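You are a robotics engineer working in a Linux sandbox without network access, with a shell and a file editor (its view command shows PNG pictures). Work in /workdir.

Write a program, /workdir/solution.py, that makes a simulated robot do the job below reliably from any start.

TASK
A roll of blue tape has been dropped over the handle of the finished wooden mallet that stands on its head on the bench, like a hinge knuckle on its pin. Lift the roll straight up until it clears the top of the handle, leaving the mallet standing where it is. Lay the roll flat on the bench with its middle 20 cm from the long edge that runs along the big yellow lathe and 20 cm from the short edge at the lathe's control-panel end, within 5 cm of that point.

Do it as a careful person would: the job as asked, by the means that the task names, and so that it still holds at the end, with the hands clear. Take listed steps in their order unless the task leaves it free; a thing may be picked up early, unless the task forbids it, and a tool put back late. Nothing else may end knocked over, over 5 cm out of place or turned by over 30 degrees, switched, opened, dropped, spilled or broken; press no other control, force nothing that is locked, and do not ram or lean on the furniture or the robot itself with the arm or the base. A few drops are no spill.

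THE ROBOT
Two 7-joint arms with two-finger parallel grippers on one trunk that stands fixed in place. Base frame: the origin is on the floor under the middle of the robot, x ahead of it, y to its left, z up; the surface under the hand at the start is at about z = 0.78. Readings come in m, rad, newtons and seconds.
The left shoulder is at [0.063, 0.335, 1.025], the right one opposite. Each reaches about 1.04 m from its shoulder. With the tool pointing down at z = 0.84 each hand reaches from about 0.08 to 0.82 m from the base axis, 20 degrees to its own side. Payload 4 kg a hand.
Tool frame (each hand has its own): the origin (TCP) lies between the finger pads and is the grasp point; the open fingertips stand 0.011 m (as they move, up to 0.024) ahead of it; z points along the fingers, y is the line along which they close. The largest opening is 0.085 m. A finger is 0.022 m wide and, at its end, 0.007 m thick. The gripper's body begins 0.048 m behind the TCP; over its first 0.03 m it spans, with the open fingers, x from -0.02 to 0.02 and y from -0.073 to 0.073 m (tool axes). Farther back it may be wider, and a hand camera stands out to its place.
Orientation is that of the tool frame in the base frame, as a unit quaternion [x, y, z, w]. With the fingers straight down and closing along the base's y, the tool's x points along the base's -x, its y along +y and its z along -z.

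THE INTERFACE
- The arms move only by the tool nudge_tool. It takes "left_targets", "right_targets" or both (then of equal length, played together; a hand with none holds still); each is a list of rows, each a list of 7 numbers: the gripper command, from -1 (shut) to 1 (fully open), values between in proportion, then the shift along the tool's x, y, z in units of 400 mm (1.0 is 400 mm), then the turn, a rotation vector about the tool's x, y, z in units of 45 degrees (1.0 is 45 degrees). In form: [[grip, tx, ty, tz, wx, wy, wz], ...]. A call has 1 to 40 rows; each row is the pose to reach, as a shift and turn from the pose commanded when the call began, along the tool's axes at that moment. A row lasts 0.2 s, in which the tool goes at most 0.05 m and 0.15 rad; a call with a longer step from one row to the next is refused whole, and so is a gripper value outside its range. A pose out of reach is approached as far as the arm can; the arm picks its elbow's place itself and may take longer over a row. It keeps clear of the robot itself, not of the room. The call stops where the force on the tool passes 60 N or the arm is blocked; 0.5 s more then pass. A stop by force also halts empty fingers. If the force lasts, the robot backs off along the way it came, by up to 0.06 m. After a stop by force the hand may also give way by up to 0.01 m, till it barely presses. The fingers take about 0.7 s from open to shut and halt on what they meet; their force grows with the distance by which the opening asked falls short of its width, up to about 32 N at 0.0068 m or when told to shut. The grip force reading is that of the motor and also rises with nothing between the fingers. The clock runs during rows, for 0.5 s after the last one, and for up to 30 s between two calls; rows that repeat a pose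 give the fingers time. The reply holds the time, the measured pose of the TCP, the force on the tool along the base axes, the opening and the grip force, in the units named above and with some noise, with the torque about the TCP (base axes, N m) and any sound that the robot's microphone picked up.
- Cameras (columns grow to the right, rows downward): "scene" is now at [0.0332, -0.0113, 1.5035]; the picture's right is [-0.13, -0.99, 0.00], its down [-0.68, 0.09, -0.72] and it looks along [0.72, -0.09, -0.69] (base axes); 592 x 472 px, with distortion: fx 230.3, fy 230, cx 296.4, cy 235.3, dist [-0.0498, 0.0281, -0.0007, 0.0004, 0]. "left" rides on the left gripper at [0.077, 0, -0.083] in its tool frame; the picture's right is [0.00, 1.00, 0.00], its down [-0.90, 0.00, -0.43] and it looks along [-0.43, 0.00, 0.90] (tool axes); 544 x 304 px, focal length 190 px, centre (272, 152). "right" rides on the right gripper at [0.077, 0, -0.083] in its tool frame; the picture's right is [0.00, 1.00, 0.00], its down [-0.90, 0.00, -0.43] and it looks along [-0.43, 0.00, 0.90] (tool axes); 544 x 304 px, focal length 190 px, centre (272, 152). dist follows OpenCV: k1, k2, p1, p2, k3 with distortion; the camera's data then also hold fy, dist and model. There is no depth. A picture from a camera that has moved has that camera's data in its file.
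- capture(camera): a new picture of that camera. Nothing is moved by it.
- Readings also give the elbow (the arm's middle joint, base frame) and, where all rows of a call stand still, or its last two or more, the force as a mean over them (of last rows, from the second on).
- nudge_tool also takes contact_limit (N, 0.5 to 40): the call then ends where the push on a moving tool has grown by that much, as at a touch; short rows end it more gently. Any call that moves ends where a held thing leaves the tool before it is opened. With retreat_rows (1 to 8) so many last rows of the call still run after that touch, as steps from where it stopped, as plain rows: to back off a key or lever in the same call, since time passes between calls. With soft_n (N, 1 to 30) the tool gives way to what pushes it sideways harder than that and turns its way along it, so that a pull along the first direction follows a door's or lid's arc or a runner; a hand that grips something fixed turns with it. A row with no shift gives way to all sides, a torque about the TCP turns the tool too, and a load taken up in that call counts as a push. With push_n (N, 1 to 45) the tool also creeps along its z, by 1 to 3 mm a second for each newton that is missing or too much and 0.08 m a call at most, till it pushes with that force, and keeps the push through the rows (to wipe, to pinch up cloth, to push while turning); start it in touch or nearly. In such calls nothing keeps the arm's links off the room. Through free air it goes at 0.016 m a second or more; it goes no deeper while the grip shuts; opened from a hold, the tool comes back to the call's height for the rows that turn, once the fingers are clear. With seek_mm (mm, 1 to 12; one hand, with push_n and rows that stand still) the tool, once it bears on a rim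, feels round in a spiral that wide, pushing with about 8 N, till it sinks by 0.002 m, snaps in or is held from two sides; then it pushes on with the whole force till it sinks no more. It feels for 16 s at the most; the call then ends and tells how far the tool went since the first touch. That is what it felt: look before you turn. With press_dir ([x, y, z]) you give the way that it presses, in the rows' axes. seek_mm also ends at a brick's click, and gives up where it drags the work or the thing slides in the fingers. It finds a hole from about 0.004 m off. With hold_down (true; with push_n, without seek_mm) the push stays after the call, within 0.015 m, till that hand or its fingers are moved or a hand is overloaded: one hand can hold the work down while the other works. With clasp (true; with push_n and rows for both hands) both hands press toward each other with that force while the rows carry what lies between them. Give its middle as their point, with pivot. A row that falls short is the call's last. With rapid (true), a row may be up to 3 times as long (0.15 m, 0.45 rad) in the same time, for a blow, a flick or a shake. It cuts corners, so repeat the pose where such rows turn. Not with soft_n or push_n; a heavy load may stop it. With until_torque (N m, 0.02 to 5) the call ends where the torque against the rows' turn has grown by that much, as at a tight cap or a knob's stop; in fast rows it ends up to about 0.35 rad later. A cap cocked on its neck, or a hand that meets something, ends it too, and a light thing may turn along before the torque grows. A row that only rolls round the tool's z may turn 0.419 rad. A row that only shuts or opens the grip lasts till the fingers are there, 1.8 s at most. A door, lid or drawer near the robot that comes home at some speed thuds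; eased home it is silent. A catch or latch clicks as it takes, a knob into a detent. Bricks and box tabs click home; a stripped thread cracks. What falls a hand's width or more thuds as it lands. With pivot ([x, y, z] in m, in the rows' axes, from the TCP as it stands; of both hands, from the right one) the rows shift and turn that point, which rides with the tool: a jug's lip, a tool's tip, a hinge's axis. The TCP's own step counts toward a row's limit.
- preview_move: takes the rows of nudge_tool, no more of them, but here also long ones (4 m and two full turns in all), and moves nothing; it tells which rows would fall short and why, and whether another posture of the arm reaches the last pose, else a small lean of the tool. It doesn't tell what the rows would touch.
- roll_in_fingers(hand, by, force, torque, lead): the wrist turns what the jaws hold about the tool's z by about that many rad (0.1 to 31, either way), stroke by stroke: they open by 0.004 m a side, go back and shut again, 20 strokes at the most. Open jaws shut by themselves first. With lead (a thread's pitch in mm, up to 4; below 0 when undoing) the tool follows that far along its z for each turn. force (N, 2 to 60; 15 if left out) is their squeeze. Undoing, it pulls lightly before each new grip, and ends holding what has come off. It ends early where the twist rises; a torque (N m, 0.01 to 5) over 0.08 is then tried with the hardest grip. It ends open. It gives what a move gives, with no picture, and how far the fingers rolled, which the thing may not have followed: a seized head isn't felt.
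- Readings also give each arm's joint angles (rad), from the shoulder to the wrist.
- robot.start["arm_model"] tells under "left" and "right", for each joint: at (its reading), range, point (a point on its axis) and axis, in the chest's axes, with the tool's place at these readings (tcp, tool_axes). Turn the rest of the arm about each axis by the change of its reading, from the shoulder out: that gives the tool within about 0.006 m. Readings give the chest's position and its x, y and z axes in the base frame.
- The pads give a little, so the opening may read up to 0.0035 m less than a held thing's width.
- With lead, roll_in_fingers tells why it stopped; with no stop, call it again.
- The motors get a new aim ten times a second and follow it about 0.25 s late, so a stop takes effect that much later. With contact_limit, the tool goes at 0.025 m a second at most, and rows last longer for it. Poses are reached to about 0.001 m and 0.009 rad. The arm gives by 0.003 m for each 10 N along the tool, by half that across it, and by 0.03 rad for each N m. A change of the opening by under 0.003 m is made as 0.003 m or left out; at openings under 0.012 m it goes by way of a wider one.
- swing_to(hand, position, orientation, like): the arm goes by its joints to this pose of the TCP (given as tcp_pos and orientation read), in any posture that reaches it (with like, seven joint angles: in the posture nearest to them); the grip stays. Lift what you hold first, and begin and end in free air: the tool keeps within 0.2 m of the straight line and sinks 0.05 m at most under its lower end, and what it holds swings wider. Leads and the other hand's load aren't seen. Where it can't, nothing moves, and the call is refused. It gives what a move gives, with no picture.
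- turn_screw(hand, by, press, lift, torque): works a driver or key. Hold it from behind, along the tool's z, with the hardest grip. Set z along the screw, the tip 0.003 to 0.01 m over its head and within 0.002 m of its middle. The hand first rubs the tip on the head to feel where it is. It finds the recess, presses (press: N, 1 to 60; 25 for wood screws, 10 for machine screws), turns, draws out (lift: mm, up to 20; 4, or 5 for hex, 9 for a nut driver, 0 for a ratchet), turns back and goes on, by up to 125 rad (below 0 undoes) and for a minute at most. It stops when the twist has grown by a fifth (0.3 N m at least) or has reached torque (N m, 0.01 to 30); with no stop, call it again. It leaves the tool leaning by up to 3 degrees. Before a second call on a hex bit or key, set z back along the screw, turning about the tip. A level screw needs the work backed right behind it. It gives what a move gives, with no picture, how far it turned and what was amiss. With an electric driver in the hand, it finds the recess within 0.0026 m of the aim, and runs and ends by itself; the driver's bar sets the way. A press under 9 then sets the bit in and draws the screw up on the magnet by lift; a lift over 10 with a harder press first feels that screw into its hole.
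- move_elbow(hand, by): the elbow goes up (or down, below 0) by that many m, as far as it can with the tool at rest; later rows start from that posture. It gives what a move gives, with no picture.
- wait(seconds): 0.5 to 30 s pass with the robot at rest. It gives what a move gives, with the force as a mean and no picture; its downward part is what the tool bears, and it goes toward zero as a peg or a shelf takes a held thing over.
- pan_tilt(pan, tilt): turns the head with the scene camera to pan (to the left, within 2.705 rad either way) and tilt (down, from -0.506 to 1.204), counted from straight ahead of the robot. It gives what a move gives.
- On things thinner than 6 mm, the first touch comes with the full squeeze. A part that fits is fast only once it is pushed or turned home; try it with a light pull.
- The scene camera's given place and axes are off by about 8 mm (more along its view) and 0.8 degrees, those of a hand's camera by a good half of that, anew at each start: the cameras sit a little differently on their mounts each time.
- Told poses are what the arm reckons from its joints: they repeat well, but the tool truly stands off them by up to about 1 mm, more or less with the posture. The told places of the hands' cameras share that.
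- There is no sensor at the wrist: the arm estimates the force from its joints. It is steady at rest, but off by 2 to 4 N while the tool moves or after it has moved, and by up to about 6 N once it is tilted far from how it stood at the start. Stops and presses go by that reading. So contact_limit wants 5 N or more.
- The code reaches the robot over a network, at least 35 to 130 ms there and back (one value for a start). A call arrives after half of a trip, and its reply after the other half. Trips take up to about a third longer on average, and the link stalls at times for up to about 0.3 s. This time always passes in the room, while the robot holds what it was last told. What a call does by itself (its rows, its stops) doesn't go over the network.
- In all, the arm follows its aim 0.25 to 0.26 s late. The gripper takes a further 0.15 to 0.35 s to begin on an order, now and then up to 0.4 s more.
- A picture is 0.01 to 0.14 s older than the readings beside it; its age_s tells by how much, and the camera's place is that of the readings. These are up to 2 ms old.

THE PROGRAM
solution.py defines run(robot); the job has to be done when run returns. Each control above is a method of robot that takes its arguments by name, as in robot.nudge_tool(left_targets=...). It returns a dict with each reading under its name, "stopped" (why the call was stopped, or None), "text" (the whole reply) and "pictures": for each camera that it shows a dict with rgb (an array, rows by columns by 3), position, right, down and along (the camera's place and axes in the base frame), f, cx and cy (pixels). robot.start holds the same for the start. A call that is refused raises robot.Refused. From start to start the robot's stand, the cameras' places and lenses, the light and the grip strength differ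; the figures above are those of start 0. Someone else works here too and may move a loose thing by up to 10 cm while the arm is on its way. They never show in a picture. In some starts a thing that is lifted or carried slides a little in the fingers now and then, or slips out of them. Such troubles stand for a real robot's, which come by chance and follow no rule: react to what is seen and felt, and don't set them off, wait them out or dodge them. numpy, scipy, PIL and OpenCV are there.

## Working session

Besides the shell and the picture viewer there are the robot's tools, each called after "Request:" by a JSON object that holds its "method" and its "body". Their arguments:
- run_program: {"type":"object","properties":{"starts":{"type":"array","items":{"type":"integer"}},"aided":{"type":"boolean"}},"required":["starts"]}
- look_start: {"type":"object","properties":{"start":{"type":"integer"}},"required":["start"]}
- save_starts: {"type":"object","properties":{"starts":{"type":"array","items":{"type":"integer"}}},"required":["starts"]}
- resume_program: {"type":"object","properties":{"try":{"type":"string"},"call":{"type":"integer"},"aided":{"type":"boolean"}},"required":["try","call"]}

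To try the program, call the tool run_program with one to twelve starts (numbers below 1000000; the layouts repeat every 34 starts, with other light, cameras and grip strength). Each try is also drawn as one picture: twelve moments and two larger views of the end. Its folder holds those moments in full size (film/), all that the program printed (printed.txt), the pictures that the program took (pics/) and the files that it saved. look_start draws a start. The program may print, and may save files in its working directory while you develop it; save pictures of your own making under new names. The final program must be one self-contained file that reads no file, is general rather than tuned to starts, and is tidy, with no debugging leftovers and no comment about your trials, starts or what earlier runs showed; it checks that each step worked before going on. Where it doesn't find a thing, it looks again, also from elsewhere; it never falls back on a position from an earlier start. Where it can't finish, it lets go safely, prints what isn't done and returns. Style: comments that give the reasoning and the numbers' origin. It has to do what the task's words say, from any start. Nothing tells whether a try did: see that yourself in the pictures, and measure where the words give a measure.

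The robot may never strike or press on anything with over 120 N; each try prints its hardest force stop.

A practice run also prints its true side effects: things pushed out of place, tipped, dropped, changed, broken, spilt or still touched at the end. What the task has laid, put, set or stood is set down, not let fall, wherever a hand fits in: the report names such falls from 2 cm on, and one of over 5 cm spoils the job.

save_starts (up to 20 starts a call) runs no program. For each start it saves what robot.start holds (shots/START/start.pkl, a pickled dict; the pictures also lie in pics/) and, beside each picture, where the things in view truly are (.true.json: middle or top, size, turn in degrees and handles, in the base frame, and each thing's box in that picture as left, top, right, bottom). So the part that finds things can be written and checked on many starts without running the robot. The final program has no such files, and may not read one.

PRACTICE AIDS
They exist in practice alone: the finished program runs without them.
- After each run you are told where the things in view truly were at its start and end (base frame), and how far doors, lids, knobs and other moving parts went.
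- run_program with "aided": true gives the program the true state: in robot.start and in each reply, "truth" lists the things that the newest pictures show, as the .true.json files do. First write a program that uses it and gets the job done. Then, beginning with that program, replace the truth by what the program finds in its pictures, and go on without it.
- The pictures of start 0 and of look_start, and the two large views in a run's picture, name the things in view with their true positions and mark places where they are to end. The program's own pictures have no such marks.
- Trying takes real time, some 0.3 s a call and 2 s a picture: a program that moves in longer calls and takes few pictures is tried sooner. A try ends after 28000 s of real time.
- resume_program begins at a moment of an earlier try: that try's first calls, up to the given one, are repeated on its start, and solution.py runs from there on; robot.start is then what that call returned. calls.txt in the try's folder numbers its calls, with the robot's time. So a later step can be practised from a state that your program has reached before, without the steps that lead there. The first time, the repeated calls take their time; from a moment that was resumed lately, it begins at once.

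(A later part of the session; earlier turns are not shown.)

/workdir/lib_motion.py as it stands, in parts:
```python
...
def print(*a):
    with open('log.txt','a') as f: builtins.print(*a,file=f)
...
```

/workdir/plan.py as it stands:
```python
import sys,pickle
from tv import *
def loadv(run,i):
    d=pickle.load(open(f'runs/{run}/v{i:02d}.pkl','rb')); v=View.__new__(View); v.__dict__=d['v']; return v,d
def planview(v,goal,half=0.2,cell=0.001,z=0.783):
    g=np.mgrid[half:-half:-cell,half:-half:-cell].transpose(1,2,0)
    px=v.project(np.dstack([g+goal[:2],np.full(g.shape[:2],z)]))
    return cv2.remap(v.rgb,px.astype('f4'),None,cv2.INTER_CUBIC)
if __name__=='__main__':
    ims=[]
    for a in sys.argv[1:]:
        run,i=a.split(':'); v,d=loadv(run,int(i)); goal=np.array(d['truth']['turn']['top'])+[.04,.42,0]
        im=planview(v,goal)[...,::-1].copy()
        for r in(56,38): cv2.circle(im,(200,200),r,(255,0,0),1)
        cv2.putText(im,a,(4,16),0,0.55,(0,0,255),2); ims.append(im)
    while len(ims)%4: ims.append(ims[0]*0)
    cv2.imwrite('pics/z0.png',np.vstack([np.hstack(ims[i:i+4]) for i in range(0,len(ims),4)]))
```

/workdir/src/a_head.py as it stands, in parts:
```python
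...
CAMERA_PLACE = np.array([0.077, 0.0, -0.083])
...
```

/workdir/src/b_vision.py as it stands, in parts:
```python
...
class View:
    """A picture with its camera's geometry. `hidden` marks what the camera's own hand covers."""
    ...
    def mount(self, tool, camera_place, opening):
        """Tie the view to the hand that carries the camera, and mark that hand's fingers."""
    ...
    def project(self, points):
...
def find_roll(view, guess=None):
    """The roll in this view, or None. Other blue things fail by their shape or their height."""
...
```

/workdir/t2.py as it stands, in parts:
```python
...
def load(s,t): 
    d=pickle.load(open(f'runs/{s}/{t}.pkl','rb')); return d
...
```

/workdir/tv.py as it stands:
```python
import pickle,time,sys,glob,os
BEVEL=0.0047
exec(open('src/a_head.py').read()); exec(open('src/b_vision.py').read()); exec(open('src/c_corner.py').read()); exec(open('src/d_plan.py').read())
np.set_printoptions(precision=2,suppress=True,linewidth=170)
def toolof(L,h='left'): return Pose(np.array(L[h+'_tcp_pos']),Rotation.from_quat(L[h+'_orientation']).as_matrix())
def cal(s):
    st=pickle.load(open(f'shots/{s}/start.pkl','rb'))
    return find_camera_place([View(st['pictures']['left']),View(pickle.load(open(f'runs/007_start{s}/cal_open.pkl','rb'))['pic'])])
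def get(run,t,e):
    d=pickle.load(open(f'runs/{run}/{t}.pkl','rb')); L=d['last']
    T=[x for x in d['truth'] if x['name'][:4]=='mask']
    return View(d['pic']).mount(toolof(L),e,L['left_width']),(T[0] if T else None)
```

View /workdir/pics/z0.png

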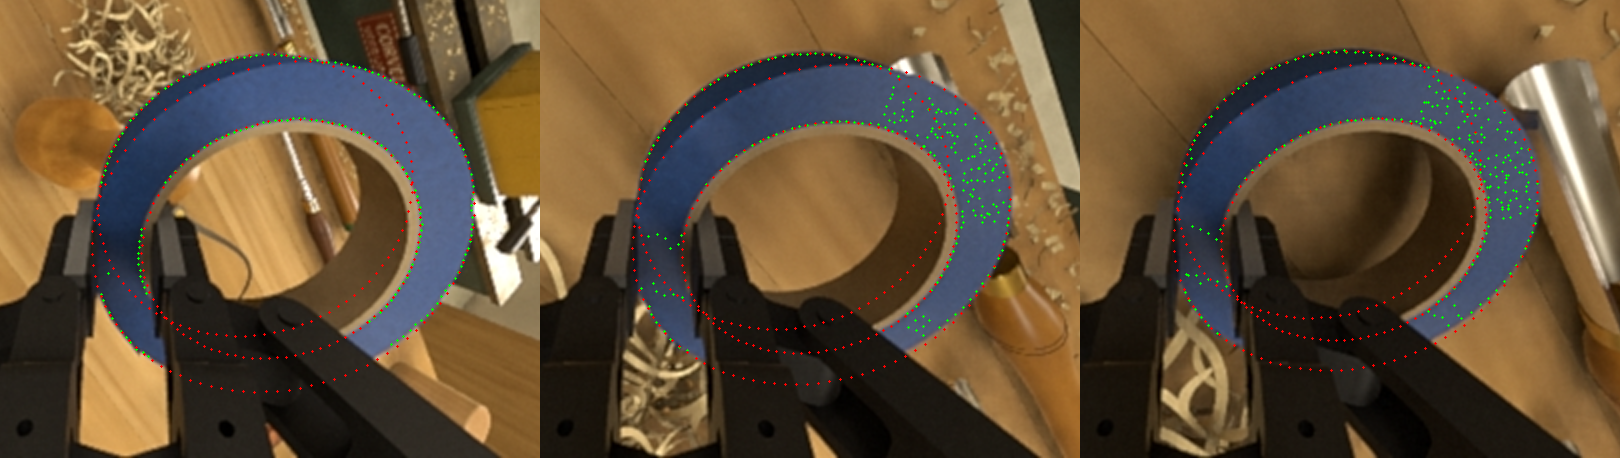

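```bash
cd /workdir; cat > t15.py <<'E'
from plan import *
rows={}
for f in sorted(glob.glob('runs/01[2-5]_start*/v*.pkl')):
    run=f.split('/')[1]; i=int(f[-6:-4]); v,d=loadv(run,i); T=d['truth'].get('mask')
    if not T or T['tilt']>30: continue
    r,g,b=cv2.split(cv2.GaussianBlur(v.rgb,(0,0),0.7).astype('f4')); sat=(b-r)/(b+r+25); bg=(b-3)/(g+1e-3)
    weak=((sat>0.05)&(bg>1.02)&(v.hidden==0)).astype('u1'); c=v.project(np.array(T['centre'])); rad=0.075*v.focal/max((np.array(T['centre'])-v.eye)@v.axes[:,2],0.02)
    yy,xx=np.mgrid[:304,:544]; near=np.hypot(xx-c[0],yy-c[1])<rad
    core=(cv2.erode(weak,np.ones((5,5),'u1'))>0)&near
    if core.sum()<300: continue
    other=(cv2.dilate(near.astype('u1'),np.ones((9,9),'u1'))==0)
    rows.setdefault(int(run.split('start')[1]),[]).append((np.percentile(sat[core],2),np.median(sat[core]),np.percentile(bg[core],2),np.percentile(sat[other],99.5),np.percentile(sat[other],2),np.percentile(sat[core],2)/np.median(sat[core])))
for s in sorted(rows):
    a=np.array(rows[s]); print(s,len(a),'ring 2%% min %.2f  median %.2f..%.2f  b/g min %.2f | other 99.5%% max %.2f | ratio min %.2f'%(a[:,0].min(),a[:,1].min(),a[:,1].max(),a[:,2].min(),a[:,3].max(),a[:,5].min()))
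E
python t15.py
```

```text
0 23 ring 2% min 0.22  median 0.33..0.41  b/g min 1.32 | other 99.5% max 0.02 | ratio min 0.62
3 19 ring 2% min 0.16  median 0.29..0.38  b/g min 1.22 | other 99.5% max -0.02 | ratio min 0.54
4 20 ring 2% min 0.19  median 0.30..0.39  b/g min 1.33 | other 99.5% max -0.01 | ratio min 0.57
5 52 ring 2% min 0.15  median 0.19..0.31  b/g min 1.25 | other 99.5% max -0.03 | ratio min 0.60
9 33 ring 2% min 0.17  median 0.22..0.35  b/g min 1.21 | other 99.5% max -0.02 | ratio min 0.62
12 7 ring 2% min 0.17  median 0.28..0.35  b/g min 1.25 | other 99.5% max -0.04 | ratio min 0.59
13 35 ring 2% min 0.14  median 0.29..0.37  b/g min 1.20 | other 99.5% max -0.03 | ratio min 0.44
14 39 ring 2% min 0.18  median 0.23..0.37  b/g min 1.27 | other 99.5% max -0.01 | ratio min 0.60
15 28 ring 2% min 0.18  median 0.31..0.36  b/g min 1.31 | other 99.5% max -0.00 | ratio min 0.56
16 13 ring 2% min 0.20  median 0.29..0.36  b/g min 1.31 | other 99.5% max -0.04 | ratio min 0.63
17 40 ring 2% min 0.17  median 0.28..0.35  b/g min 1.28 | other 99.5% max -0.03 | ratio min 0.56
18 12 ring 2% min 0.10  median 0.27..0.34  b/g min 1.13 | other 99.5% max -0.05 | ratio min 0.35
19 44 ring 2% min 0.15  median 0.24..0.35  b/g min 1.24 | other 99.5% max -0.02 | ratio min 0.51
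20 12 ring 2% min 0.24  median 0.31..0.40  b/g min 1.39 | other 99.5% max 0.01 | ratio min 0.74
21 12 ring 2% min 0.21  median 0.28..0.38  b/g min 1.32 | other 99.5% max -0.02 | ratio min 0.73
22 38 ring 2% min 0.18  median 0.34..0.40  b/g min 1.28 | other 99.5% max 0.03 | ratio min 0.52
23 14 ring 2% min 0.21  median 0.31..0.38  b/g min 1.37 | other 99.5% max -0.01 | ratio min 0.66
24 20 ring 2% min 0.18  median 0.30..0.36  b/g min 1.30 | other 99.5% max 0.00 | ratio min 0.59
25 18 ring 2% min 0.17  median 0.22..0.35  b/g min 1.26 | other 99.5% max -0.03 | ratio min 0.70
26 18 ring 2% min 0.11  median 0.26..0.40  b/g min 1.19 | other 99.5% max 0.01 | ratio min 0.44
27 28 ring 2% min 0.20  median 0.24..0.38  b/g min 1.35 | other 99.5% max -0.01 | ratio min 0.66
28 20 ring 2% min 0.11  median 0.24..0.39  b/g min 1.15 | other 99.5% max -0.01 | ratio min 0.34
29 18 ring 2% min 0.17  median 0.26..0.39  b/g min 1.18 | other 99.5% max -0.01 | ratio min 0.51
30 19 ring 2% min 0.21  median 0.30..0.38  b/g min 1.36 | other 99.5% max -0.01 | ratio min 0.68
31 19 ring 2% min 0.11  median 0.24..0.32  b/g min 1.16 | other 99.5% max -0.04 | ratio min 0.42
32 26 ring 2% min 0.12  median 0.20..0.33  b/g min 1.19 | other 99.5% max -0.06 | ratio min 0.59
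33 31 ring 2% min 0.19  median 0.24..0.36  b/g min 1.29 | other 99.5% max -0.01 | ratio min 0.67
```

```bash
cd /workdir; cat > t16.py <<'E'
from plan import *
import json,multiprocessing as mp
cv2.setNumThreads(1)
def mk(a,c):
    def blue_mask(rgb):
        red, green, blue = cv2.split(cv2.GaussianBlur(rgb, (0, 0), 0.7).astype(np.float32))
        return ((blue - red > a * (blue + red + 25)) & (blue > c * green + 3)).astype(np.uint8)
    return blue_mask
import tv
P=[(0.17,1.12),(0.12,1.1),(0.09,1.08)]
def job(x):
    if x[0]=='run':
        v,d=loadv(x[1],x[2]); T=d['truth'].get('mask'); c=np.array(T['centre']) if T else None
    else:
        st=pickle.load(open(f'shots/{x[1]}/start.pkl','rb')); v=View(st['pictures'][x[2]])
        if x[2]!='scene': v.mount(toolof(st,x[2]),CAMERA_PLACE,0.0853)
        c=None
        for f in glob.glob(f'shots/{x[1]}/pics/*.true.json'):
            J=json.load(open(f)); J=J if isinstance(J,list) else J.get('things',J)
            for t in J:
                if t['name'][:4]=='mask': c=np.array(t['centre'])
    out=[]
    for p in P:
        tv.blue_mask=mk(*p); r=tv.find_roll(v); out.append(np.nan if r is None else -1 if c is None else 1e3*np.linalg.norm(r.middle-c))
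    return x,c is not None,out
X=[('run',f.split('/')[1],int(f[-6:-4])) for f in sorted(glob.glob('runs/01[2-5]_start*/v*.pkl'))]+[('shot',s,c) for s in range(34) for c in('scene','left','right')]
with mp.Pool(os.cpu_count()) as pool: R=pool.map(job,X,4)
for kind in('run','scene','left','right'):
    A=np.array([o for x,t,o in R if t and kind in(x[0],x[2])]); print(kind,len(A),'missed',np.isnan(A).sum(0),'median',np.nanmedian(A,0),'p95',np.nanpercentile(A,95,0),'max',np.nanmax(A,0))
print('no truth but found',[(x,o) for x,t,o in R if not t and not np.isnan(o).all()][:10])
print([(x[1:],np.round(o).tolist()) for x,t,o in R if t and x[0]=='run' and (np.isnan(o).any() or np.nanmax(o)>10)])
E
nproc; time OMP_NUM_THREADS=1 python t16.py
```

```text
2
run 736 missed [32 23 23] median [2.06 1.91 1.84] p95 [6.34 5.9  6.12] max [18.06 17.84 17.71]
scene 34 missed [0 0 0] median [14.66 14.42 13.94] p95 [25.62 23.48 22.83] max [27.22 25.26 24.85]
left 34 missed [9 8 8] median [12.71 12.   10.93] p95 [27.53 25.97 23.18] max [41.94 28.7  26.25]
right 34 missed [1 0 0] median [9.87 8.88 8.05] p95 [21.33 19.83 18.7 ] max [30.93 23.79 23.08]
no truth but found []
[(('012_start3', 2), [nan, nan, nan]), (('012_start3', 3), [nan, nan, nan]), (('012_start3', 4), [nan, nan, nan]), (('012_start4', 2), [nan, nan, nan]), (('012_start5', 1), [13.0, 11.0, 11.0]), (('012_start5', 2), [15.0, 13.0, 13.0]), (('012_start5', 3), [nan, nan, nan]), (('012_start5', 4), [nan, nan, nan]), (('013_start13', 2), [nan, nan, nan]), (('013_start15', 1), [10.0, 10.0, 10.0]), (('013_start15', 2), [16.0, 16.0, 16.0]), (('013_start16', 2), [nan, nan, nan]), (('013_start17', 1), [10.0, 10.0, 10.0]), (('013_start17', 3), [nan, nan, nan]), (('013_start17', 4), [nan, nan, nan]), (('013_start18', 1), [10.0, 10.0, 10.0]),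 (('013_start20', 2), [12.0, 12.0, 12.0]), (('013_start22', 1), [14.0, 14.0, 14.0]), (('013_start22', 2), [nan, nan, nan]), (('013_start22', 3), [nan, nan, nan]), (('013_start22', 4), [nan, nan, nan]), (('013_start5', 1), [12.0, 11.0, 11.0]), (('013_start5', 2), [14.0, 14.0, 14.0]), (('013_start5', 3), [nan, nan, nan]), (('013_start5', 4), [nan, nan, nan]), (('013_start5', 9), [18.0, 18.0, 18.0]), (('013_start5', 13), [nan, 1.0, 1.0]), (('013_start5', 14), [nan, 1.0, 1.0]), (('014_start13', 2), [nan, nan, nan]), (('014_start15', 1), [11.0, 11.0, 11.0]), (('014_start15', 2), [16.0, 16.0, 15.0]), (('014_start17', 3), [nan, nan, nan]), (('014_start17', 4), [nan, nan, nan]), (('014_start22', 1), [13.0, 13.0, 13.0]), (('014_start22', 2), [nan, nan, nan]), (('014_start22', 3), [nan, nan, nan]), (('014_start22', 4), [nan, nan, nan]), (('015_start28', 1), [12.0, 11.0, 11.0]), (('015_start28', 2), [11.0, 11.0, 11.0]), (('015_start28', 16), [nan, 1.0, 1.0]), (('015_start28', 17), [nan, 2.0, 1.0]), (('015_start30', 3), [nan, nan, nan]), (('015_start30', 4), [nan, nan, nan]), (('015_start32', 18), [nan, 2.0, 2.0]), (('015_start32', 19), [nan, 3.0, 2.0]), (('015_start32', 20), [nan, 2.0, 2.0]), (('015_start32', 21), [nan, 2.0, 2.0]), (('015_start32', 23), [nan, 3.0, 3.0])]
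real	2m41.301s
user	4m56.265s
sys	0m19.336s
```

```bash
cd /workdir && ls && wc -l src/*.py && cat build.sh && cat src/a_head.py src/b_vision.py
```

```text
__pycache__
build.sh
clear.py
clear2.py
debug.py
exp1.py
exp2.py
exp3.py
exp4.py
exp_common.py
exp_rec.py
geo.py
hook1.py
hook2.py
lib_motion.py
mounts.pkl
pics
plan.py
runs
shots
show.py
show2.py
solution.py
src
start0
summ.py
sv.py
t1.py
t10.py
t11.py
t12.py
t13.py
t14.py
t15.py
t16.py
t2.py
t3.py
t4.py
t5.py
t6.py
t7.py
t8.py
t9.py
tab.py
tv.py
vis1.py
  112 src/a_head.py
  195 src/b_vision.py
   74 src/c_corner.py
  291 src/d_plan.py
  391 src/e_act.py
 1063 total
#!/bin/sh
# build.sh [extra files...]
cd /workdir; cat src/a_*.py src/b_*.py src/c_*.py src/d_*.py src/e_*.py "$@" > solution.py; python -m py_compile solution.py
"""Lift the roll of blue tape off the mallet's handle and lay it flat at its place on the bench.

The roll is wider than the jaws open, so it is taken by its wall, with one finger in the hole.
The program works in rounds: look where the roll is, and unless it lies at its place, take it
there. A roll that has slipped from the fingers is thus simply found and taken again.
Lengths are in metres and in the base frame unless said otherwise.
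"""
from collections import namedtuple
from functools import lru_cache
from itertools import islice, product

import cv2
import numpy as np
from scipy.ndimage import map_coordinates
from scipy.optimize import least_squares, minimize
from scipy.spatial.transform import Rotation

UP = np.array([0.0, 0.0, 1.0])

# From the task: the bench's height, the roll's distance from both edges, and the tolerance.
BENCH_Z = 0.78
FROM_EDGES = 0.20
TOLERANCE = 0.05

# The roll as measured: outer radius, radius of the hole, radius at which the blue tape begins
# on the card core, and height.
ROLL_R, HOLE_R, BLUE_R, ROLL_H = 0.056, 0.038, 0.041, 0.025

# The mallet's outline as measured, (height above the bench, radius): head, shoulder, handle, knob.
MALLET = np.array([(0.0, 0.047), (0.112, 0.042), (0.118, 0.038), (0.123, 0.030), (0.130, 0.021),
                   (0.140, 0.0175), (0.160, 0.016), (0.230, 0.017), (0.260, 0.020), (0.281, 0.020)])
MALLET_TOP = BENCH_Z + MALLET[-1, 0]
# The roll sits on the round shoulder like a ball joint, whose centre lies this far under the roll's
# middle and this high above the bench.
SEAT_DEPTH, SEAT_HEIGHT = 0.0355, 0.0945

# From the robot's description: the widest opening, and a hand camera's place and its axes
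# (columns: right, down, along) in the tool frame.
FULL_OPENING = 0.0853
CAMERA_PLACE = np.array([0.077, 0.0, -0.083])
CAMERA_AXES = np.column_stack([(0, 1, 0), (-0.90283, 0, -0.43), (-0.43, 0, 0.90283)])

# The shoulders' places from the description, and the links' lengths from the arm model.
SHOULDERS = {"left": (0.063, 0.335, 1.025), "right": (0.063, -0.335, 1.025)}
UPPER_ARM, FOREARM, WRIST_TO_TCP = 0.42, 0.315, 0.31

# The roll is carried this high: over the tools that lie on the bench, but not far to fall.
CARRY_HEIGHT = 0.045
# With the fingertips this far before it, the hand's camera has most of the roll in sight.
LOOK_BACK = 0.05
# So many goes leave room for several slips and for a roll that has been moved.
ROUNDS = 20

Pose = namedtuple("Pose", "place axes")      # of a tool; the columns of axes are its x, y and z
Roll = namedtuple("Roll", "middle axis")
Corner = namedtuple("Corner", "point across along")   # across and along: the edges' outward normals


class NotDone(Exception):
    """The job cannot be finished; the message says why."""


def unit(vectors):
    vectors = np.asarray(vectors, float)
    return vectors / (np.linalg.norm(vectors, axis=-1, keepdims=True) + 1e-12)


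def turn(rotation_vector):
    return cv2.Rodrigues(np.array(rotation_vector, float))[0]


def turn_onto(a, b):
    """The least rotation that takes the unit vector a to b."""
    return turn(unit(np.cross(a, b)) * angle_between(a, b))


def angle_between(a, b):
    return np.arccos(np.clip(np.dot(a, b), -1, 1))


def circle(middle, axis, radius, count=36):
    angles = np.linspace(0, 2 * np.pi, count, endpoint=False)
    flat = np.column_stack([np.cos(angles), np.sin(angles), np.zeros(count)])
    return middle + radius * flat @ turn_onto(UP, axis).T


# ------------------------------------------------------------------------------ the hand's shape

def fingertip(opening):
    """How far the fingertips stand ahead of the TCP: they swing on links 57.5 mm long."""
    return np.sqrt(0.0575 ** 2 - (opening / 2 - 0.0057) ** 2) - 0.033


def finger_parts(opening):
    """Pad, finger back and links of both fingers, in the tool frame.

    Each part is an outline in (y, z) with its half width in x, as measured on the gripper.
    """
    y, z = opening / 2, fingertip(opening)
    parts = [([(y, z), (y + 0.0075, z), (y + 0.0075, z - 0.0375), (y, z - 0.0375)], 0.011),
             ([(y + 0.007, z - 0.006), (y + 0.013, z - 0.006), (y + 0.031, z - 0.046),
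               (y + 0.031, z - 0.055), (y + 0.003, z - 0.05)], 0.008),
             ([(y + 0.002, z - 0.039), (y + 0.015, z - 0.039), (0.021, -0.082), (0.005, -0.082)], 0.0195),
             ([(y + 0.031, z - 0.046), (0.069, -0.07), (0.062, -0.08), (y + 0.015, z - 0.05)], 0.0135)]
    return [(np.array(outline) * (side, 1), half) for outline, half in parts for side in (-1, 1)]


def prism(outline, half, steps=1):
    """Points on the edges of a part, with so many steps along each side of its outline."""
    ends = np.roll(outline, -1, axis=0)
    rim = np.vstack([np.linspace(a, b, steps, endpoint=False) for a, b in zip(outline, ends)])
    return np.vstack([np.column_stack([np.full(len(rim), x), rim]) for x in (-half, 0, half)])


# ---------------------------------------------------------------------------------------- seeing

def sample(image, pixels):
    return map_coordinates(image, [pixels[..., 1], pixels[..., 0]], order=1, mode="nearest")


class View:
    """A picture with its camera's geometry. `hidden` marks what the camera's own hand covers."""

    def __init__(self, picture):
        self.rgb = np.ascontiguousarray(picture["rgb"])
        self.eye = np.array(picture["position"], float)
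        self.axes = np.column_stack([picture["right"], picture["down"], picture["along"]])
        self.focal = picture["f"]
        # The camera's data count from a pixel's corner, OpenCV from its centre.
        self.matrix = np.array([[picture["f"], 0, picture["cx"] - 0.5],
                                [0, picture.get("fy", picture["f"]), picture["cy"] - 0.5], [0, 0, 1]])
        self.distortion = np.array(picture.get("dist", np.zeros(5)), float)
        self.hidden = np.zeros(self.rgb.shape[:2], np.uint8)

    def mount(self, tool, camera_place, opening):
        """Tie the view to the hand that carries the camera, and mark that hand's fingers."""
        self.eye, self.axes = tool.place + tool.axes @ camera_place, tool.axes @ CAMERA_AXES
        for outline, half in finger_parts(opening):
            corners = self.project(tool.place + prism(outline, half) @ tool.axes.T)
            cv2.fillConvexPoly(self.hidden, cv2.convexHull(np.round(corners).astype(np.int32)), 1)
        self.hidden = cv2.dilate(self.hidden, np.ones((7, 7), np.uint8))
        return self

    def rays(self, pixels):
        flat = cv2.undistortPoints(np.reshape(pixels, (-1, 1, 2)).astype(float), self.matrix, self.distortion)
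        return unit(np.column_stack([flat[:, 0], np.ones(len(flat))]) @ self.axes.T)

    def project(self, points):
        local = (points - self.eye) @ self.axes
        # What lies behind or beside the camera is sent far outside the picture.
        flat = np.clip(local[..., :2] / np.maximum(local[..., 2:], 1e-3), -9, 9)
        # The lens's tangential terms shift a point by under half a pixel and are left out.
        squared = np.minimum((flat ** 2).sum(-1, keepdims=True), 4)
        flat = flat * (1 + self.distortion[0] * squared + self.distortion[1] * squared ** 2)
        return flat * self.matrix[[0, 1], [0, 1]] + self.matrix[:2, 2]

    def shows(self, pixels, border=3):
        """Which of these pixels lie in the picture and clear of the fingers."""
        size = np.array(self.hidden.shape[::-1])
        inside = np.all((pixels >= border) & (pixels <= size - 1 - border), axis=-1)
        return inside & (sample(self.hidden.astype(np.float32), pixels) < 0.5)


def find_camera_place(views):
    """Where a hand's camera truly sits in the tool frame, from pictures with the fingers wide open.

    The mount may be off by more than the finger's room beside the handle. So the outline of the
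    pads, whose place is known, is fitted to the pictures. Taking each pixel's brightest red puts
    the dark pads before the lightest background that any picture had.
    """
    red = np.max([view.rgb[..., 0] for view in views], axis=0).astype(np.float32)
    red = np.log(cv2.GaussianBlur(red, (0, 0), 0.6) + 40)
    y, z = FULL_OPENING / 2, fingertip(FULL_OPENING)
    # Per pad: the end of its near side (the corner is bevelled), its tip, and its far side.
    edges = [((0.011, y + 0.0055, z - 0.005), (0.011, y + 0.002, z - 0.005), 10),
             ((0.005, y, z), (-0.005, y, z), 10),
             ((-0.011, y, z - 0.007), (-0.011, y, z - 0.03), 16)]
    points, ahead = [], []
    for (start, end, count), side in product(edges, (-1, 1)):
        line = np.linspace(start, end, count) * (1, side, 1)
        points.append(line)
        ahead.append(line + side * (line[1] - line[0]))
    points, ahead = np.vstack(points), np.vstack(ahead)

    def pixels(of, eyes):
        local = (of - eyes[..., None, :]) @ CAMERA_AXES
        return local[..., :2] / local[..., 2:] * views[0].focal + views[0].matrix[:2, 2]

    outward = unit(pixels(ahead, CAMERA_PLACE) - pixels(points, CAMERA_PLACE))[:, ::-1] * (-1, 1)

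    def contrast(shifts_mm, span):
        on = pixels(points, CAMERA_PLACE + shifts_mm @ CAMERA_AXES.T / 1000)
        return (sample(red, on + span * outward) - sample(red, on - span * outward)).mean(-1)

    # The search spans three times the mount's stated error, and more along the view.
    shifts = np.mgrid[-14:15, -14:15, -24:25:2].reshape(3, -1).T
    start = shifts[np.argmax(contrast(shifts, 1.5))]
    fit = minimize(lambda shift: -contrast(shift, 1.0), start, method="Nelder-Mead",
                   options={"initial_simplex": start + np.vstack([np.zeros(3), np.eye(3)]), "xatol": 0.02})
    return CAMERA_PLACE + CAMERA_AXES @ fit.x / 1000, -fit.fun


def blue_mask(rgb):
    """Blue tape, lit or in shade. The margins keep out grey things under a bluish light."""
    red, green, blue = cv2.split(cv2.GaussianBlur(rgb, (0, 0), 0.7).astype(np.float32))
    return ((blue - red > 0.17 * (blue + red + 25)) & (blue > 1.12 * green + 3)).astype(np.uint8)


def blue_outline(view, mask):
    """Points on the edge of a blue patch, to a fraction of a pixel, and their outward normals."""
    contours, _ = cv2.findContours(mask, cv2.RETR_LIST, cv2.CHAIN_APPROX_NONE)
    pixels = np.vstack(contours)[:, 0].astype(float)
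    pixels = pixels[view.shows(pixels)]
    pixels = pixels[::1 + len(pixels) // 250]
    down, right = np.gradient(cv2.GaussianBlur(mask.astype(np.float32), (0, 0), 1.5))
    normals = -unit(np.column_stack([sample(right, pixels), sample(down, pixels)]))
    # The edge lies where blue minus red has fallen halfway from its inner to its outer value.
    steps = np.arange(-2.5, 3.6, 0.25)
    blueness = view.rgb[..., 2].astype(np.float32) - view.rgb[..., 0]
    profiles = sample(blueness, pixels[:, None] + steps[:, None] * normals[:, None])
    inner, outer = profiles[:, :3].mean(1, keepdims=True), profiles[:, -3:].mean(1, keepdims=True)
    share = np.clip(0.5 + 3 * ((profiles - outer) / np.maximum(inner - outer, 1) - 0.5), 0, 1)
    return pixels + (steps[0] + 0.25 * (share.sum(1, keepdims=True) - 0.5)) * normals, normals


def outline_misfit(view, rays, rays_outside, roll):
    """By how many pixels each edge point misses the roll's outer outline or the blue's inner rim."""
    eye = view.eye - roll.middle
    axis = roll.axis * np.sign(eye @ roll.axis)
    height = eye @ axis

    def beyond_blue(directions):
        descent = directions @ axis
        drift = (directions - np.outer(descent, axis)) / np.maximum(-descent, 0.01)[:, None]
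        on_face = eye - height * axis + drift * (height - ROLL_H / 2)
        depth = np.clip(-(on_face * drift).sum(1) / ((drift ** 2).sum(1) + 1e-12), 0, ROLL_H)
        nearest = on_face + depth[:, None] * drift
        return np.array([np.linalg.norm(nearest, axis=1) - ROLL_R, BLUE_R - np.linalg.norm(on_face, axis=1)])

    here = beyond_blue(rays)
    per_pixel = beyond_blue(rays_outside) - here
    misfit = here / np.maximum(per_pixel, 0.4 * np.linalg.norm(eye) / view.focal)
    misfit[per_pixel <= 0] = 30     # an edge that faces the wrong way is not that outline
    return np.where(abs(misfit[0]) < abs(misfit[1]), misfit[0], misfit[1])


def fit_roll(view, mask, guess=None):
    """The roll that best explains a blue patch, and how well it does (0 to 1)."""
    pixels, normals = blue_outline(view, mask)
    if len(pixels) < 25:
        return None, 0.0
    rays, rays_outside = view.rays(pixels), view.rays(pixels + normals)

    def refine(start, scales):
        across = turn_onto(UP, start.axis)[:, :2]

        def moved(change):
            return Roll(start.middle + change[:3], unit(start.axis + across @ change[3:]))

        change = np.zeros(5)
        for scale in scales:    # edges further off than this, as along the handle, hardly count
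            change = least_squares(lambda c: outline_misfit(view, rays, rays_outside, moved(c)), change,
                                   loss="arctan", f_scale=scale, x_scale=[0.01] * 3 + [0.2] * 2,
                                   ftol=1e-4, max_nfev=20).x
        roll = moved(change)
        explained = np.mean(np.exp(-outline_misfit(view, rays, rays_outside, roll) ** 2 / 2))
        return roll, explained

    # The patch's apparent size gives the distance. The first guess is flat, further ones lean.
    sight = unit(rays.max(0) + rays.min(0))
    spread = np.arccos(np.clip(rays @ sight, -1, 1)).max()
    middle = view.eye + sight * ROLL_R / np.sin(spread)
    leaning = list(circle(0.87 * UP, UP, 0.5, 4)) + list(circle(0.3 * UP, UP, 0.95, 6))
    starts = ([guess] if guess else []) + [Roll(middle, unit(axis)) for axis in [UP] + leaning]
    best, quality = None, 0.0
    for start in starts:
        roll, explained = refine(start, (6, 2, 0.8))
        if explained > quality + 0.03:
            best, quality = roll, explained
        if quality > 0.8:
            break
    if best is None:
        return None, 0.0
    # The face turned to the camera has to be blue, too, wherever the fingers leave it in sight.
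    toward = best.axis * np.sign((view.eye - best.middle) @ best.axis)
    face = view.project(circle(best.middle + toward * ROLL_H / 2, toward, (ROLL_R + BLUE_R) / 2))
    face = face[view.shows(face)]
    if len(face) < 12 or sample(mask.astype(np.float32), face).mean() < 0.5:
        return None, 0.0
    return Roll(best.middle, best.axis * np.sign(best.axis[2])), quality


def find_roll(view, guess=None):
    """The roll in this view, or None. Other blue things fail by their shape or their height."""
    mask = blue_mask(view.rgb)
    mask[cv2.erode(view.hidden, np.ones((7, 7), np.uint8)) > 0] = 0
    count, labels, stats, centres = cv2.connectedComponentsWithStats(mask)
    areas, spans = stats[:, cv2.CC_STAT_AREA], stats[:, 2:4].max(1)
    left = [i for i in np.argsort(-areas) if i > 0 and areas[i] >= 12][:8]
    while left:
        # The handle and the fingers cut the ring into pieces: take the largest with its neighbours.
        pieces = [i for i in left if np.linalg.norm(centres[i] - centres[left[0]]) < 1.3 * spans[left[0]]]
        left = [i for i in left if i not in pieces]
        roll, quality = fit_roll(view, np.isin(labels, pieces).astype(np.uint8), guess)
        if quality > 0.55 and BENCH_Z - 0.08 < roll.middle[2] < MALLET_TOP + 0.2:
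            return roll
    return None
```

```bash
cd /workdir && cat src/c_corner.py src/d_plan.py
```

```text
def plan_view(view, middle, offsets):
    """The bench's top redrawn from above, at a grid of offsets from middle, and what of it is seen."""
    pixels = view.project(np.dstack([offsets + middle[:2], np.full(offsets.shape[:2], BENCH_Z)]))
    smooth = cv2.GaussianBlur(view.rgb, (0, 0), 0.8)
    return cv2.remap(smooth, pixels.astype(np.float32), None, cv2.INTER_LINEAR), view.shows(pixels)


def find_corner(view, on_bench):
    """The bench's corner by the lathe's control panel, or None. on_bench is any point of the top.

    The lathe stands along the side of the bench that is opposite the robot, with its control panel
    at the robot's left. So this is the corner where an edge facing ahead meets one facing left.
    The picture is redrawn as a plan of the bench's top, and both edges are fitted at once.
    """
    cell = 0.004
    plan = np.mgrid[-0.4:0.8:cell, -0.6:0.6:cell].transpose(1, 2, 0)
    picture, seen = plan_view(view, on_bench, plan)
    nearby = seen & (np.linalg.norm(plan, axis=-1) < 0.2)
    if nearby.sum() < 500:
        return None
    # Wood is much redder than the floor and the lathe's bed. Both tests are relative to the wood
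    # in this picture, for the sake of colour casts: one holds in glare, the other in shade.
    red, _, blue = cv2.split(picture.astype(np.float32))
    excess, ratio = red - blue, np.log((red + 10) / (blue + 10))
    wood = seen & ((excess > 0.65 * np.median(excess[nearby]))
                   | ((ratio > np.median(ratio[nearby]) - 0.25) & (red > 0.4 * np.median(red[nearby]))))
    wood = cv2.morphologyEx(wood.astype(np.uint8), cv2.MORPH_OPEN, np.ones((3, 3), np.uint8))
    _, labels = cv2.connectedComponents(wood, connectivity=4)
    top = (labels > 0) & np.isin(labels, labels[nearby])
    # An edge is where the top ends in plain sight, not at the picture's border or behind a finger.
    slope = np.dstack(np.gradient(cv2.GaussianBlur(top.astype(np.float32), (0, 0), 2)))
    edge = top & (cv2.erode(top.astype(np.uint8), np.ones((3, 3), np.uint8)) == 0)
    edge &= cv2.erode(seen.astype(np.uint8), np.ones((7, 7), np.uint8)) > 0
    points, outward = plan[edge], -unit(slope[edge])
    places = np.arange(0.0, 0.8, cell / 2)

    def best_line(normal):
        """The length of the longest edge with this normal, and its place."""
        offsets = np.sort(points[outward @ normal > 0.85] @ normal)
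        lengths = cell * (np.searchsorted(offsets, places + cell) - np.searchsorted(offsets, places - cell))
        # A tool or a shadow on the bench makes an edge as well, but has wood just beyond it.
        body = np.sort(plan[::2, ::2][top[::2, ::2]] @ normal)
        beyond = np.searchsorted(body, places + 0.06) - np.searchsorted(body, places + 0.015)
        lengths = lengths - (2 * cell) ** 2 * beyond / 0.045
        return lengths.max(), places[np.argmax(lengths)]

    fits = []
    for angle in np.radians(np.arange(-25, 25.1, 0.5)):
        across, along = np.array([np.cos(angle), np.sin(angle)]), np.array([-np.sin(angle), np.cos(angle)])
        (far_length, far), (end_length, end) = best_line(across), best_line(along)
        fits.append((far_length + end_length, min(far_length, end_length), far * across + end * along, across, along))
    _, shorter, point, across, along = max(fits, key=lambda fit: fit[0])
    if shorter < 0.12:
        return None
    return Corner(np.append(point + on_bench[:2], BENCH_Z), np.append(across, 0), np.append(along, 0))


def find_bare_spots(view, goal):
    """Places up to 0.08 m from the goal where the roll would come down on bare wood, best first."""
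    cell = 0.002
    plan = np.mgrid[-0.16:0.16:cell, -0.16:0.16:cell].transpose(1, 2, 0)
    picture, seen = plan_view(view, goal, plan)
    # Shavings, tools and their shadows differ from the wood round them most in blue; grain, by under a fifth.
    blue = np.ascontiguousarray(picture[..., 2])
    clutter = ~seen | (abs(np.log((blue + 10.0) / (cv2.medianBlur(blue, 41) + 10.0))) > 0.2)
    footprint = cv2.getStructuringElement(cv2.MORPH_ELLIPSE, (2 * round(ROLL_R / cell) + 7,) * 2).astype(float)
    covered = cv2.filter2D(clutter.astype(float), -1, footprint / footprint.sum())[::4, ::4].ravel()
    offsets = plan[::4, ::4].reshape(-1, 2)
    distances = np.linalg.norm(offsets, axis=1)
    # A hundredth less of the footprint covered is worth 0.025 m of sliding.
    best = np.argsort(covered + 0.4 * distances + (distances > 0.08))[:8]
    return [goal + np.append(offset, 0) for offset in offsets[best]]


# -------------------------------------------------------------------------------------- planning

def mallet_distances():
    """Distance to the mallet in mm, tabled by height above the bench and radius, both in mm."""
    outside = np.ones((700, 400), np.uint8)
    outline = np.vstack([MALLET[:, ::-1], (0, MALLET[-1, 0]), (0, 0)])
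    cv2.fillPoly(outside, [np.round(outline * 1000).astype(np.int32)], 0)
    return cv2.distanceTransform(outside, cv2.DIST_L2, cv2.DIST_MASK_PRECISE)


MALLET_DISTANCES = mallet_distances()


def roll_points(roll):
    """Points on the roll's four rims."""
    return np.vstack([circle(roll.middle + roll.axis * rise, roll.axis, radius, 24)
                      for rise in (-ROLL_H / 2, ROLL_H / 2) for radius in (HOLE_R, ROLL_R)])


def gaps_to_roll(points, roll):
    height = (points - roll.middle) @ roll.axis
    radius = np.linalg.norm(points - roll.middle - np.outer(height, roll.axis), axis=1)
    beyond = np.array([abs(radius - (ROLL_R + HOLE_R) / 2) - (ROLL_R - HOLE_R) / 2, abs(height) - ROLL_H / 2])
    return np.linalg.norm(np.maximum(beyond, 0), axis=0) + np.minimum(beyond.max(0), 0)


def in_tool_frame(roll, tool):
    return Roll((roll.middle - tool.place) @ tool.axes, roll.axis @ tool.axes)


def in_base_frame(held, tool):
    return Roll(tool.place + tool.axes @ held.middle, tool.axes @ held.axis)


def shifted(tool, by):
    return Pose(tool.place + by, tool.axes)


@lru_cache(maxsize=None)
def hand_shape(opening):
    """The hand as balls in the tool frame, rows of x, y, z and radius: fingers, body and cameras."""
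    fingers = np.vstack([prism(outline, half, 4) for outline, half in finger_parts(opening)])
    body = [(0, 0, z, 0.048) for z in np.linspace(-0.1, -WRIST_TO_TCP, 8)]
    cameras = [(0.08, 0, -0.095, 0.028)] + [(0.055, y, -0.15, 0.03) for y in (-0.03, 0, 0.03)]
    return np.vstack([np.column_stack([fingers, np.zeros(len(fingers))]), body, cameras])


class Reach:
    """What one arm can do, reckoned with its elbow up."""

    def __init__(self, shoulder):
        self.shoulder = np.array(shoulder)

    def wrist(self, tool):
        return tool.place - WRIST_TO_TCP * tool.axes[:, 2]

    def span(self, tool):
        return np.linalg.norm(self.wrist(tool) - self.shoulder)

    def elbow(self, tool):
        way, span = unit(self.wrist(tool) - self.shoulder), self.span(tool)
        along = min((span ** 2 + UPPER_ARM ** 2 - FOREARM ** 2) / (2 * span), UPPER_ARM)
        return self.shoulder + along * way + np.sqrt(UPPER_ARM ** 2 - along ** 2) * unit(UP - way * way[2])

    def bearing_and_twist(self, tool):
        """The arm's compass bearing, and the hand's turn from having its camera on the far side."""
        way = self.wrist(tool) - self.shoulder
        bearing = np.arctan2(way[1], way[0])
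        camera = turn_onto(tool.axes[:, 2], -UP) @ tool.axes[:, 0]
        return bearing, (np.arctan2(camera[1], camera[0]) - bearing + np.pi) % (2 * np.pi) - np.pi

    def reaches(self, tool, spare=0.0):
        """A little inside the arm's limits: 0.735 m stretched, wrist bend 2.04 and twist 3.05 rad.

        spare: how far the hand has to be able to shift from there, which bends the wrist by 5 rad a metre.
        """
        bend = angle_between(unit(self.wrist(tool) - self.elbow(tool)), tool.axes[:, 2])
        return (0.3 + spare < self.span(tool) < 0.722 - spare and bend < 1.99 - 5 * spare
                and abs(self.bearing_and_twist(tool)[1]) < 2.85)

    def line(self, start, end, step=0.047):
        """Poses for the rows from start to end. The hand twists the way that misses its end stop."""
        headings = [sum(self.bearing_and_twist(tool)) for tool in (start, end)]
        swing = angle_between(start.axes[:, 2], end.axes[:, 2]) + abs(headings[1] - headings[0])
        # A row may go 0.05 m and turn 0.15 rad; the turn is uneven along the way, hence its margin.
        count = int(np.ceil(max(np.linalg.norm(end.place - start.place) / step, swing / 0.12, 1)))
        poses = []
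        for share in np.arange(1, count + 1) / count:
            heading = headings[0] + share * (headings[1] - headings[0])
            cos, sin = np.cos(heading), np.sin(heading)
            pointing = unit(start.axes[:, 2] + share * (end.axes[:, 2] - start.axes[:, 2]))
            axes = turn_onto(-UP, pointing) @ np.array([[cos, sin, 0], [sin, -cos, 0], [0, 0, -1]])
            poses.append(Pose(start.place + share * (end.place - start.place), axes))
        return poses


class Room:
    """What the arms have to keep clear of: the bench, the lathe, the mallet and a loose roll."""

    def __init__(self, corner, mallet):
        self.corner, self.mallet = corner, mallet

    def gaps(self, points):
        height = points[:, 2] - BENCH_Z
        radius = np.linalg.norm(points[:, :2] - self.mallet[:2], axis=1)
        on_mallet = np.column_stack([radius, points[:, 2] - self.mallet[2] + SEAT_HEIGHT])
        to_mallet = sample(MALLET_DISTANCES, on_mallet * 1000) / 1000
        # The lathe begins right behind the bench's edge and stands up to 0.45 m above it.
        to_lathe = np.maximum((self.corner.point - points) @ self.corner.across, height - 0.45)
        return np.minimum(height, np.minimum(to_mallet, to_lathe))

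    def clearance(self, reach, tool, opening, held=None, loose=None):
        """The least gap round the hand, the forearm and what the hand holds."""
        shape = hand_shape(round(opening, 3))
        balls = [np.column_stack([tool.place + shape[:, :3] @ tool.axes.T, shape[:, 3]]),
                 np.column_stack([np.linspace(reach.wrist(tool), reach.elbow(tool), 8), np.full(8, 0.055)])]
        if held:
            balls.append(np.pad(roll_points(in_base_frame(held, tool)), ((0, 0), (0, 1))))
        balls = np.vstack(balls)
        gaps = self.gaps(balls[:, :3])
        if loose:
            gaps = np.minimum(gaps, gaps_to_roll(balls[:, :3], loose))
        # The arm and the hand's body are known less exactly than the fingers: 0.01 m more for them.
        return (gaps - np.where(balls[:, 3] > 0, balls[:, 3] + 0.01, 0)).min()

    def route(self, reach, start, end, opening, held=None, loose=None):
        """The shortest way found that keeps 0.02 m clear (or as clear as its ends are), or None."""
        def clearance(tool):
            return self.clearance(reach, tool, opening, held, loose)

        needed = min(0.02, clearance(start) - 0.002, clearance(end) - 0.002)
        way = end.place - start.place
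        aside = unit(np.cross(UP, way))
        over = max(start.place[2], end.place[2], MALLET_TOP + 0.09)
        detours = [[]]
        for share, off, height, axes in product((0, 0.3, 0.5, 0.7, 1), np.arange(-0.24, 0.25, 0.06),
                                                {start.place[2], end.place[2], over}, (start.axes, end.axes)):
            detours.append([Pose(np.append((start.place + share * way + off * aside)[:2], height), axes)])
        for back in (0, 0.15, 0.3):     # up, across and down, nearer to the shoulder if need be
            detours.append([Pose(np.append((tool.place + back * (reach.shoulder - tool.place))[:2], over),
                                 tool.axes) for tool in (start, end)])

        def length(vias):
            places = np.array([tool.place for tool in [start] + vias + [end]])
            return np.linalg.norm(np.diff(places, axis=0), axis=1).sum()

        for vias in sorted(detours, key=length):
            if all(reach.reaches(tool) and clearance(tool) >= needed for tool in vias):
                stops = [start] + vias + [end]
                poses = [tool for a, b in zip(stops, stops[1:]) for tool in reach.line(a, b)]
                if all(clearance(tool) >= needed and reach.reaches(tool) for tool in poses):
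                    return poses
        return None


def is_on_mallet(roll):
    """On the shoulder the roll's middle is 0.13 m above the bench; on its rim only 0.056 m."""
    return roll.middle[2] > BENCH_Z + 0.09


def levelled(roll, error_degrees):
    """The roll, taken as level if it tilts by less than sight can tell."""
    return Roll(roll.middle, UP) if abs(roll.axis[2]) > np.cos(np.radians(error_degrees)) else roll


def seat(roll):
    """Where the mallet stands that this roll sits on."""
    return roll.middle - SEAT_DEPTH * roll.axis


def grip_worth(depth, tip):
    """Depth counts most, for it keeps a roll that slides a little; then, that the jaws sit square."""
    return depth - 0.02 * tip


class WallGrip:
    """A grip on the roll's wall.

    side: from the roll's middle toward the gripped spot. tip: how far the hand leans away from the
    roll's axis, which keeps the knuckles off the handle; the roll tips as much when the jaws shut.
    lean: how far it leans along the wall, which lengthens the arm's reach with the roll level.
    depth: how far the inner pad goes into the hole. flipped: which of the fingers is the inner one.
    """

    def __init__(self, roll, side, tip, lean, depth, flipped, creeping=False):
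        self.choice, self.depth, self.worth = (side, tip, lean, depth, flipped), depth, grip_worth(depth, tip)
        side = unit(side - roll.axis * (side @ roll.axis))
        tangent = np.cross(side, roll.axis) * (1 if lean >= 0 else -1)
        lean = abs(lean)
        outward = side * np.cos(tip) - roll.axis * np.sin(tip)
        self.inward = -side * np.sin(tip) - roll.axis * np.cos(tip)     # the way in
        pointing = self.inward * np.cos(lean) + tangent * np.sin(lean)
        upper = tangent * np.cos(lean) - self.inward * np.sin(lean)
        # The jaws' play on either side of the wall. Beside the handle there is little room for it,
        # while a roll that is on the move needs what it covers in a second.
        self.play = 0.002 if is_on_mallet(roll) else 0.018 if creeping else 0.007
        # A flat pad 0.022 m wide stands 0.002 m off the hollow wall.
        self.snug = (ROLL_R - HOLE_R + 0.002) / np.cos(tip) + depth * np.tan(tip)
        self.opening = self.snug + self.play + max(self.play, 0.005)
        # As the roll tips, its lower rim swings inward; giving way by this spares the mallet the push.
        self.give = outward * ROLL_H / 2 * np.sin(tip)
        mouth = (roll.middle + roll.axis * ROLL_H / 2 + side * (HOLE_R - 0.002)
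                 + outward * (self.opening / 2 - self.play))
        # The deepest corner of the pad is set so that the pad's part in the hole is centred.
        off_centre = (depth * np.tan(lean) - min(depth / np.tan(lean + 1e-6), 0.022 / np.cos(lean))) / 2
        deepest = mouth + depth * self.inward + off_centre * tangent
        x_axis = -upper if flipped else upper
        self.tool = Pose(deepest + 0.011 * upper - fingertip(self.opening) * pointing,
                         np.column_stack([x_axis, np.cross(pointing, x_axis), pointing]))
        self.held = in_tool_frame(Roll(mouth - outward * (ROLL_R + HOLE_R) / 2 + self.inward * ROLL_H / 2,
                                       -self.inward), self.tool)

    def before(self, distance):
        """The pose on the way in at which the fingertip is still this far from the roll."""
        return shifted(self.tool, -(self.depth + distance) * self.inward)

    def is_feasible(self, room, reach, gap=0.0, spare=0.0):
        return all(reach.reaches(tool, spare) and room.clearance(reach, tool, self.opening) > gap
                   for tool in (self.tool, self.before(0), self.before(0.02), self.before(LOOK_BACK)))


def lifting_line(room, tool, held):
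    """Where to begin and end the lift, so that roll and inner finger pass evenly round the handle."""
    roll, shape = in_base_frame(held, tool), hand_shape(0.02)
    # However the roll sat, it goes up leaning 22 degrees toward the hand: so the knuckles clear the
    # handle's knob, and the hole is still 0.02 m wider than it.
    outward = unit(tool.axes[:, 1] * (1, 1, 0)) * -np.sign(held.middle[1])
    axes = turn_onto(roll.axis, unit(UP + np.tan(np.radians(22)) * outward)) @ tool.axes
    tool = Pose(np.append(room.mallet[:2], roll.middle[2]) - axes @ held.middle, axes)
    points = np.vstack([roll_points(in_base_frame(held, tool)),
                        tool.place + shape[shape[:, 3] == 0, :3] @ tool.axes.T])
    shifts = np.mgrid[-0.02:0.021:0.002, -0.02:0.021:0.002].reshape(2, -1).T
    room_left = np.linalg.norm(points[:, :2] + shifts[:, None] - room.mallet[:2], axis=-1).min(1)
    shift = shifts[np.argmax(room_left - 0.2 * np.linalg.norm(shifts, axis=1))]
    # At the end the lowest point is 0.03 m over the handle's top.
    return (shifted(tool, np.append(shift, 0.02)),
            shifted(tool, np.append(shift, MALLET_TOP + 0.03 - points[:, 2].min())))


def layings(room, reach, tool, held, spot):
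    """Tool poses that lay the held roll at the spot, best first: level, and with the least turning."""
    roll = in_base_frame(held, tool)
    level = turn_onto(roll.axis * np.sign(roll.axis[2]), UP) @ tool.axes
    options = []
    # At the end of the arm's reach the roll may touch down with its far side a little raised.
    for raised, spin in product(np.radians([0, 4, 8, 12]), np.radians(np.arange(-180, 180, 10))):
        axes = turn(spin * UP) @ level
        axes = turn(raised * unit(np.cross(axes @ held.middle, UP))) @ axes
        middle = np.append(spot[:2], BENCH_Z + ROLL_H / 2 * np.cos(raised) + ROLL_R * np.sin(raised))
        pose = Pose(middle - axes @ held.middle, axes)
        stretch = max(reach.span(pose) - 0.68, 0)
        options.append((15 * raised + abs(spin) + 15 * stretch, pose))
    for _, pose in sorted(options, key=lambda option: option[0]):
        above = shifted(pose, CARRY_HEIGHT * UP)
        if reach.reaches(pose) and reach.reaches(above) and room.clearance(reach, above, 0.04, held) > 0.025:
            yield pose


def wall_grips(room, reach, roll, goal):
    """The grips that this arm can take on the roll without touching anything, best first."""
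    kinds = product((0.022, 0.018, 0.015, 0.012), np.radians([0, 8, 16, 22, 33]))
    for depth, tip in sorted(kinds, key=lambda kind: -grip_worth(*kind)):
        # A roll that has fallen far from the shoulder is reached with a steeper lean.
        leans = np.radians([-20, 20] if tip or is_on_mallet(roll) else [-20, 20, -35, 35, -50, 50])
        options = []
        for side, lean, flipped in product(circle(np.zeros(3), roll.axis, 1, 18), leans, (False, True)):
            grip = WallGrip(roll, side, tip, lean, depth, flipped)
            slant, twist = angle_between(grip.tool.axes[:, 2], -UP), reach.bearing_and_twist(grip.tool)[1]
            # A hand that leans toward the shoulder needs the least turning to reach the goal.
            toward = unit((reach.shoulder - goal)[:2]) @ unit((reach.wrist(grip.tool) - roll.middle)[:2])
            if slant < 1.1 and abs(twist) < 2.4:
                options.append((2 * max(slant - 0.55, 0) + abs(lean) + 0.15 * abs(twist) - 0.4 * toward, grip))
        for _, grip in sorted(options, key=lambda option: option[0]):
            # The margins leave room for what a closer look will correct.
            if grip.is_feasible(room, reach, 0.0015, 0.015):
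                if not is_on_mallet(roll) or reach.reaches(lifting_line(room, grip.tool, grip.held)[1]):
                    yield grip


def vantages(reach, target):
    """Tool poses from which the hand's camera looks down at the target, the steepest first."""
    ahead = unit((target - reach.shoulder) * (1, 1, 0))
    for back, height in product(np.arange(0.05, 0.6, 0.05), (0.46, 0.42)):
        eye = np.append((target - back * ahead)[:2], BENCH_Z + height)
        along, right = unit(target - eye), np.cross(ahead, UP)
        axes = np.column_stack([right, np.cross(along, right), along]) @ CAMERA_AXES.T
        tool = Pose(eye - axes @ CAMERA_PLACE, axes)
        if reach.reaches(tool):
            yield tool
```

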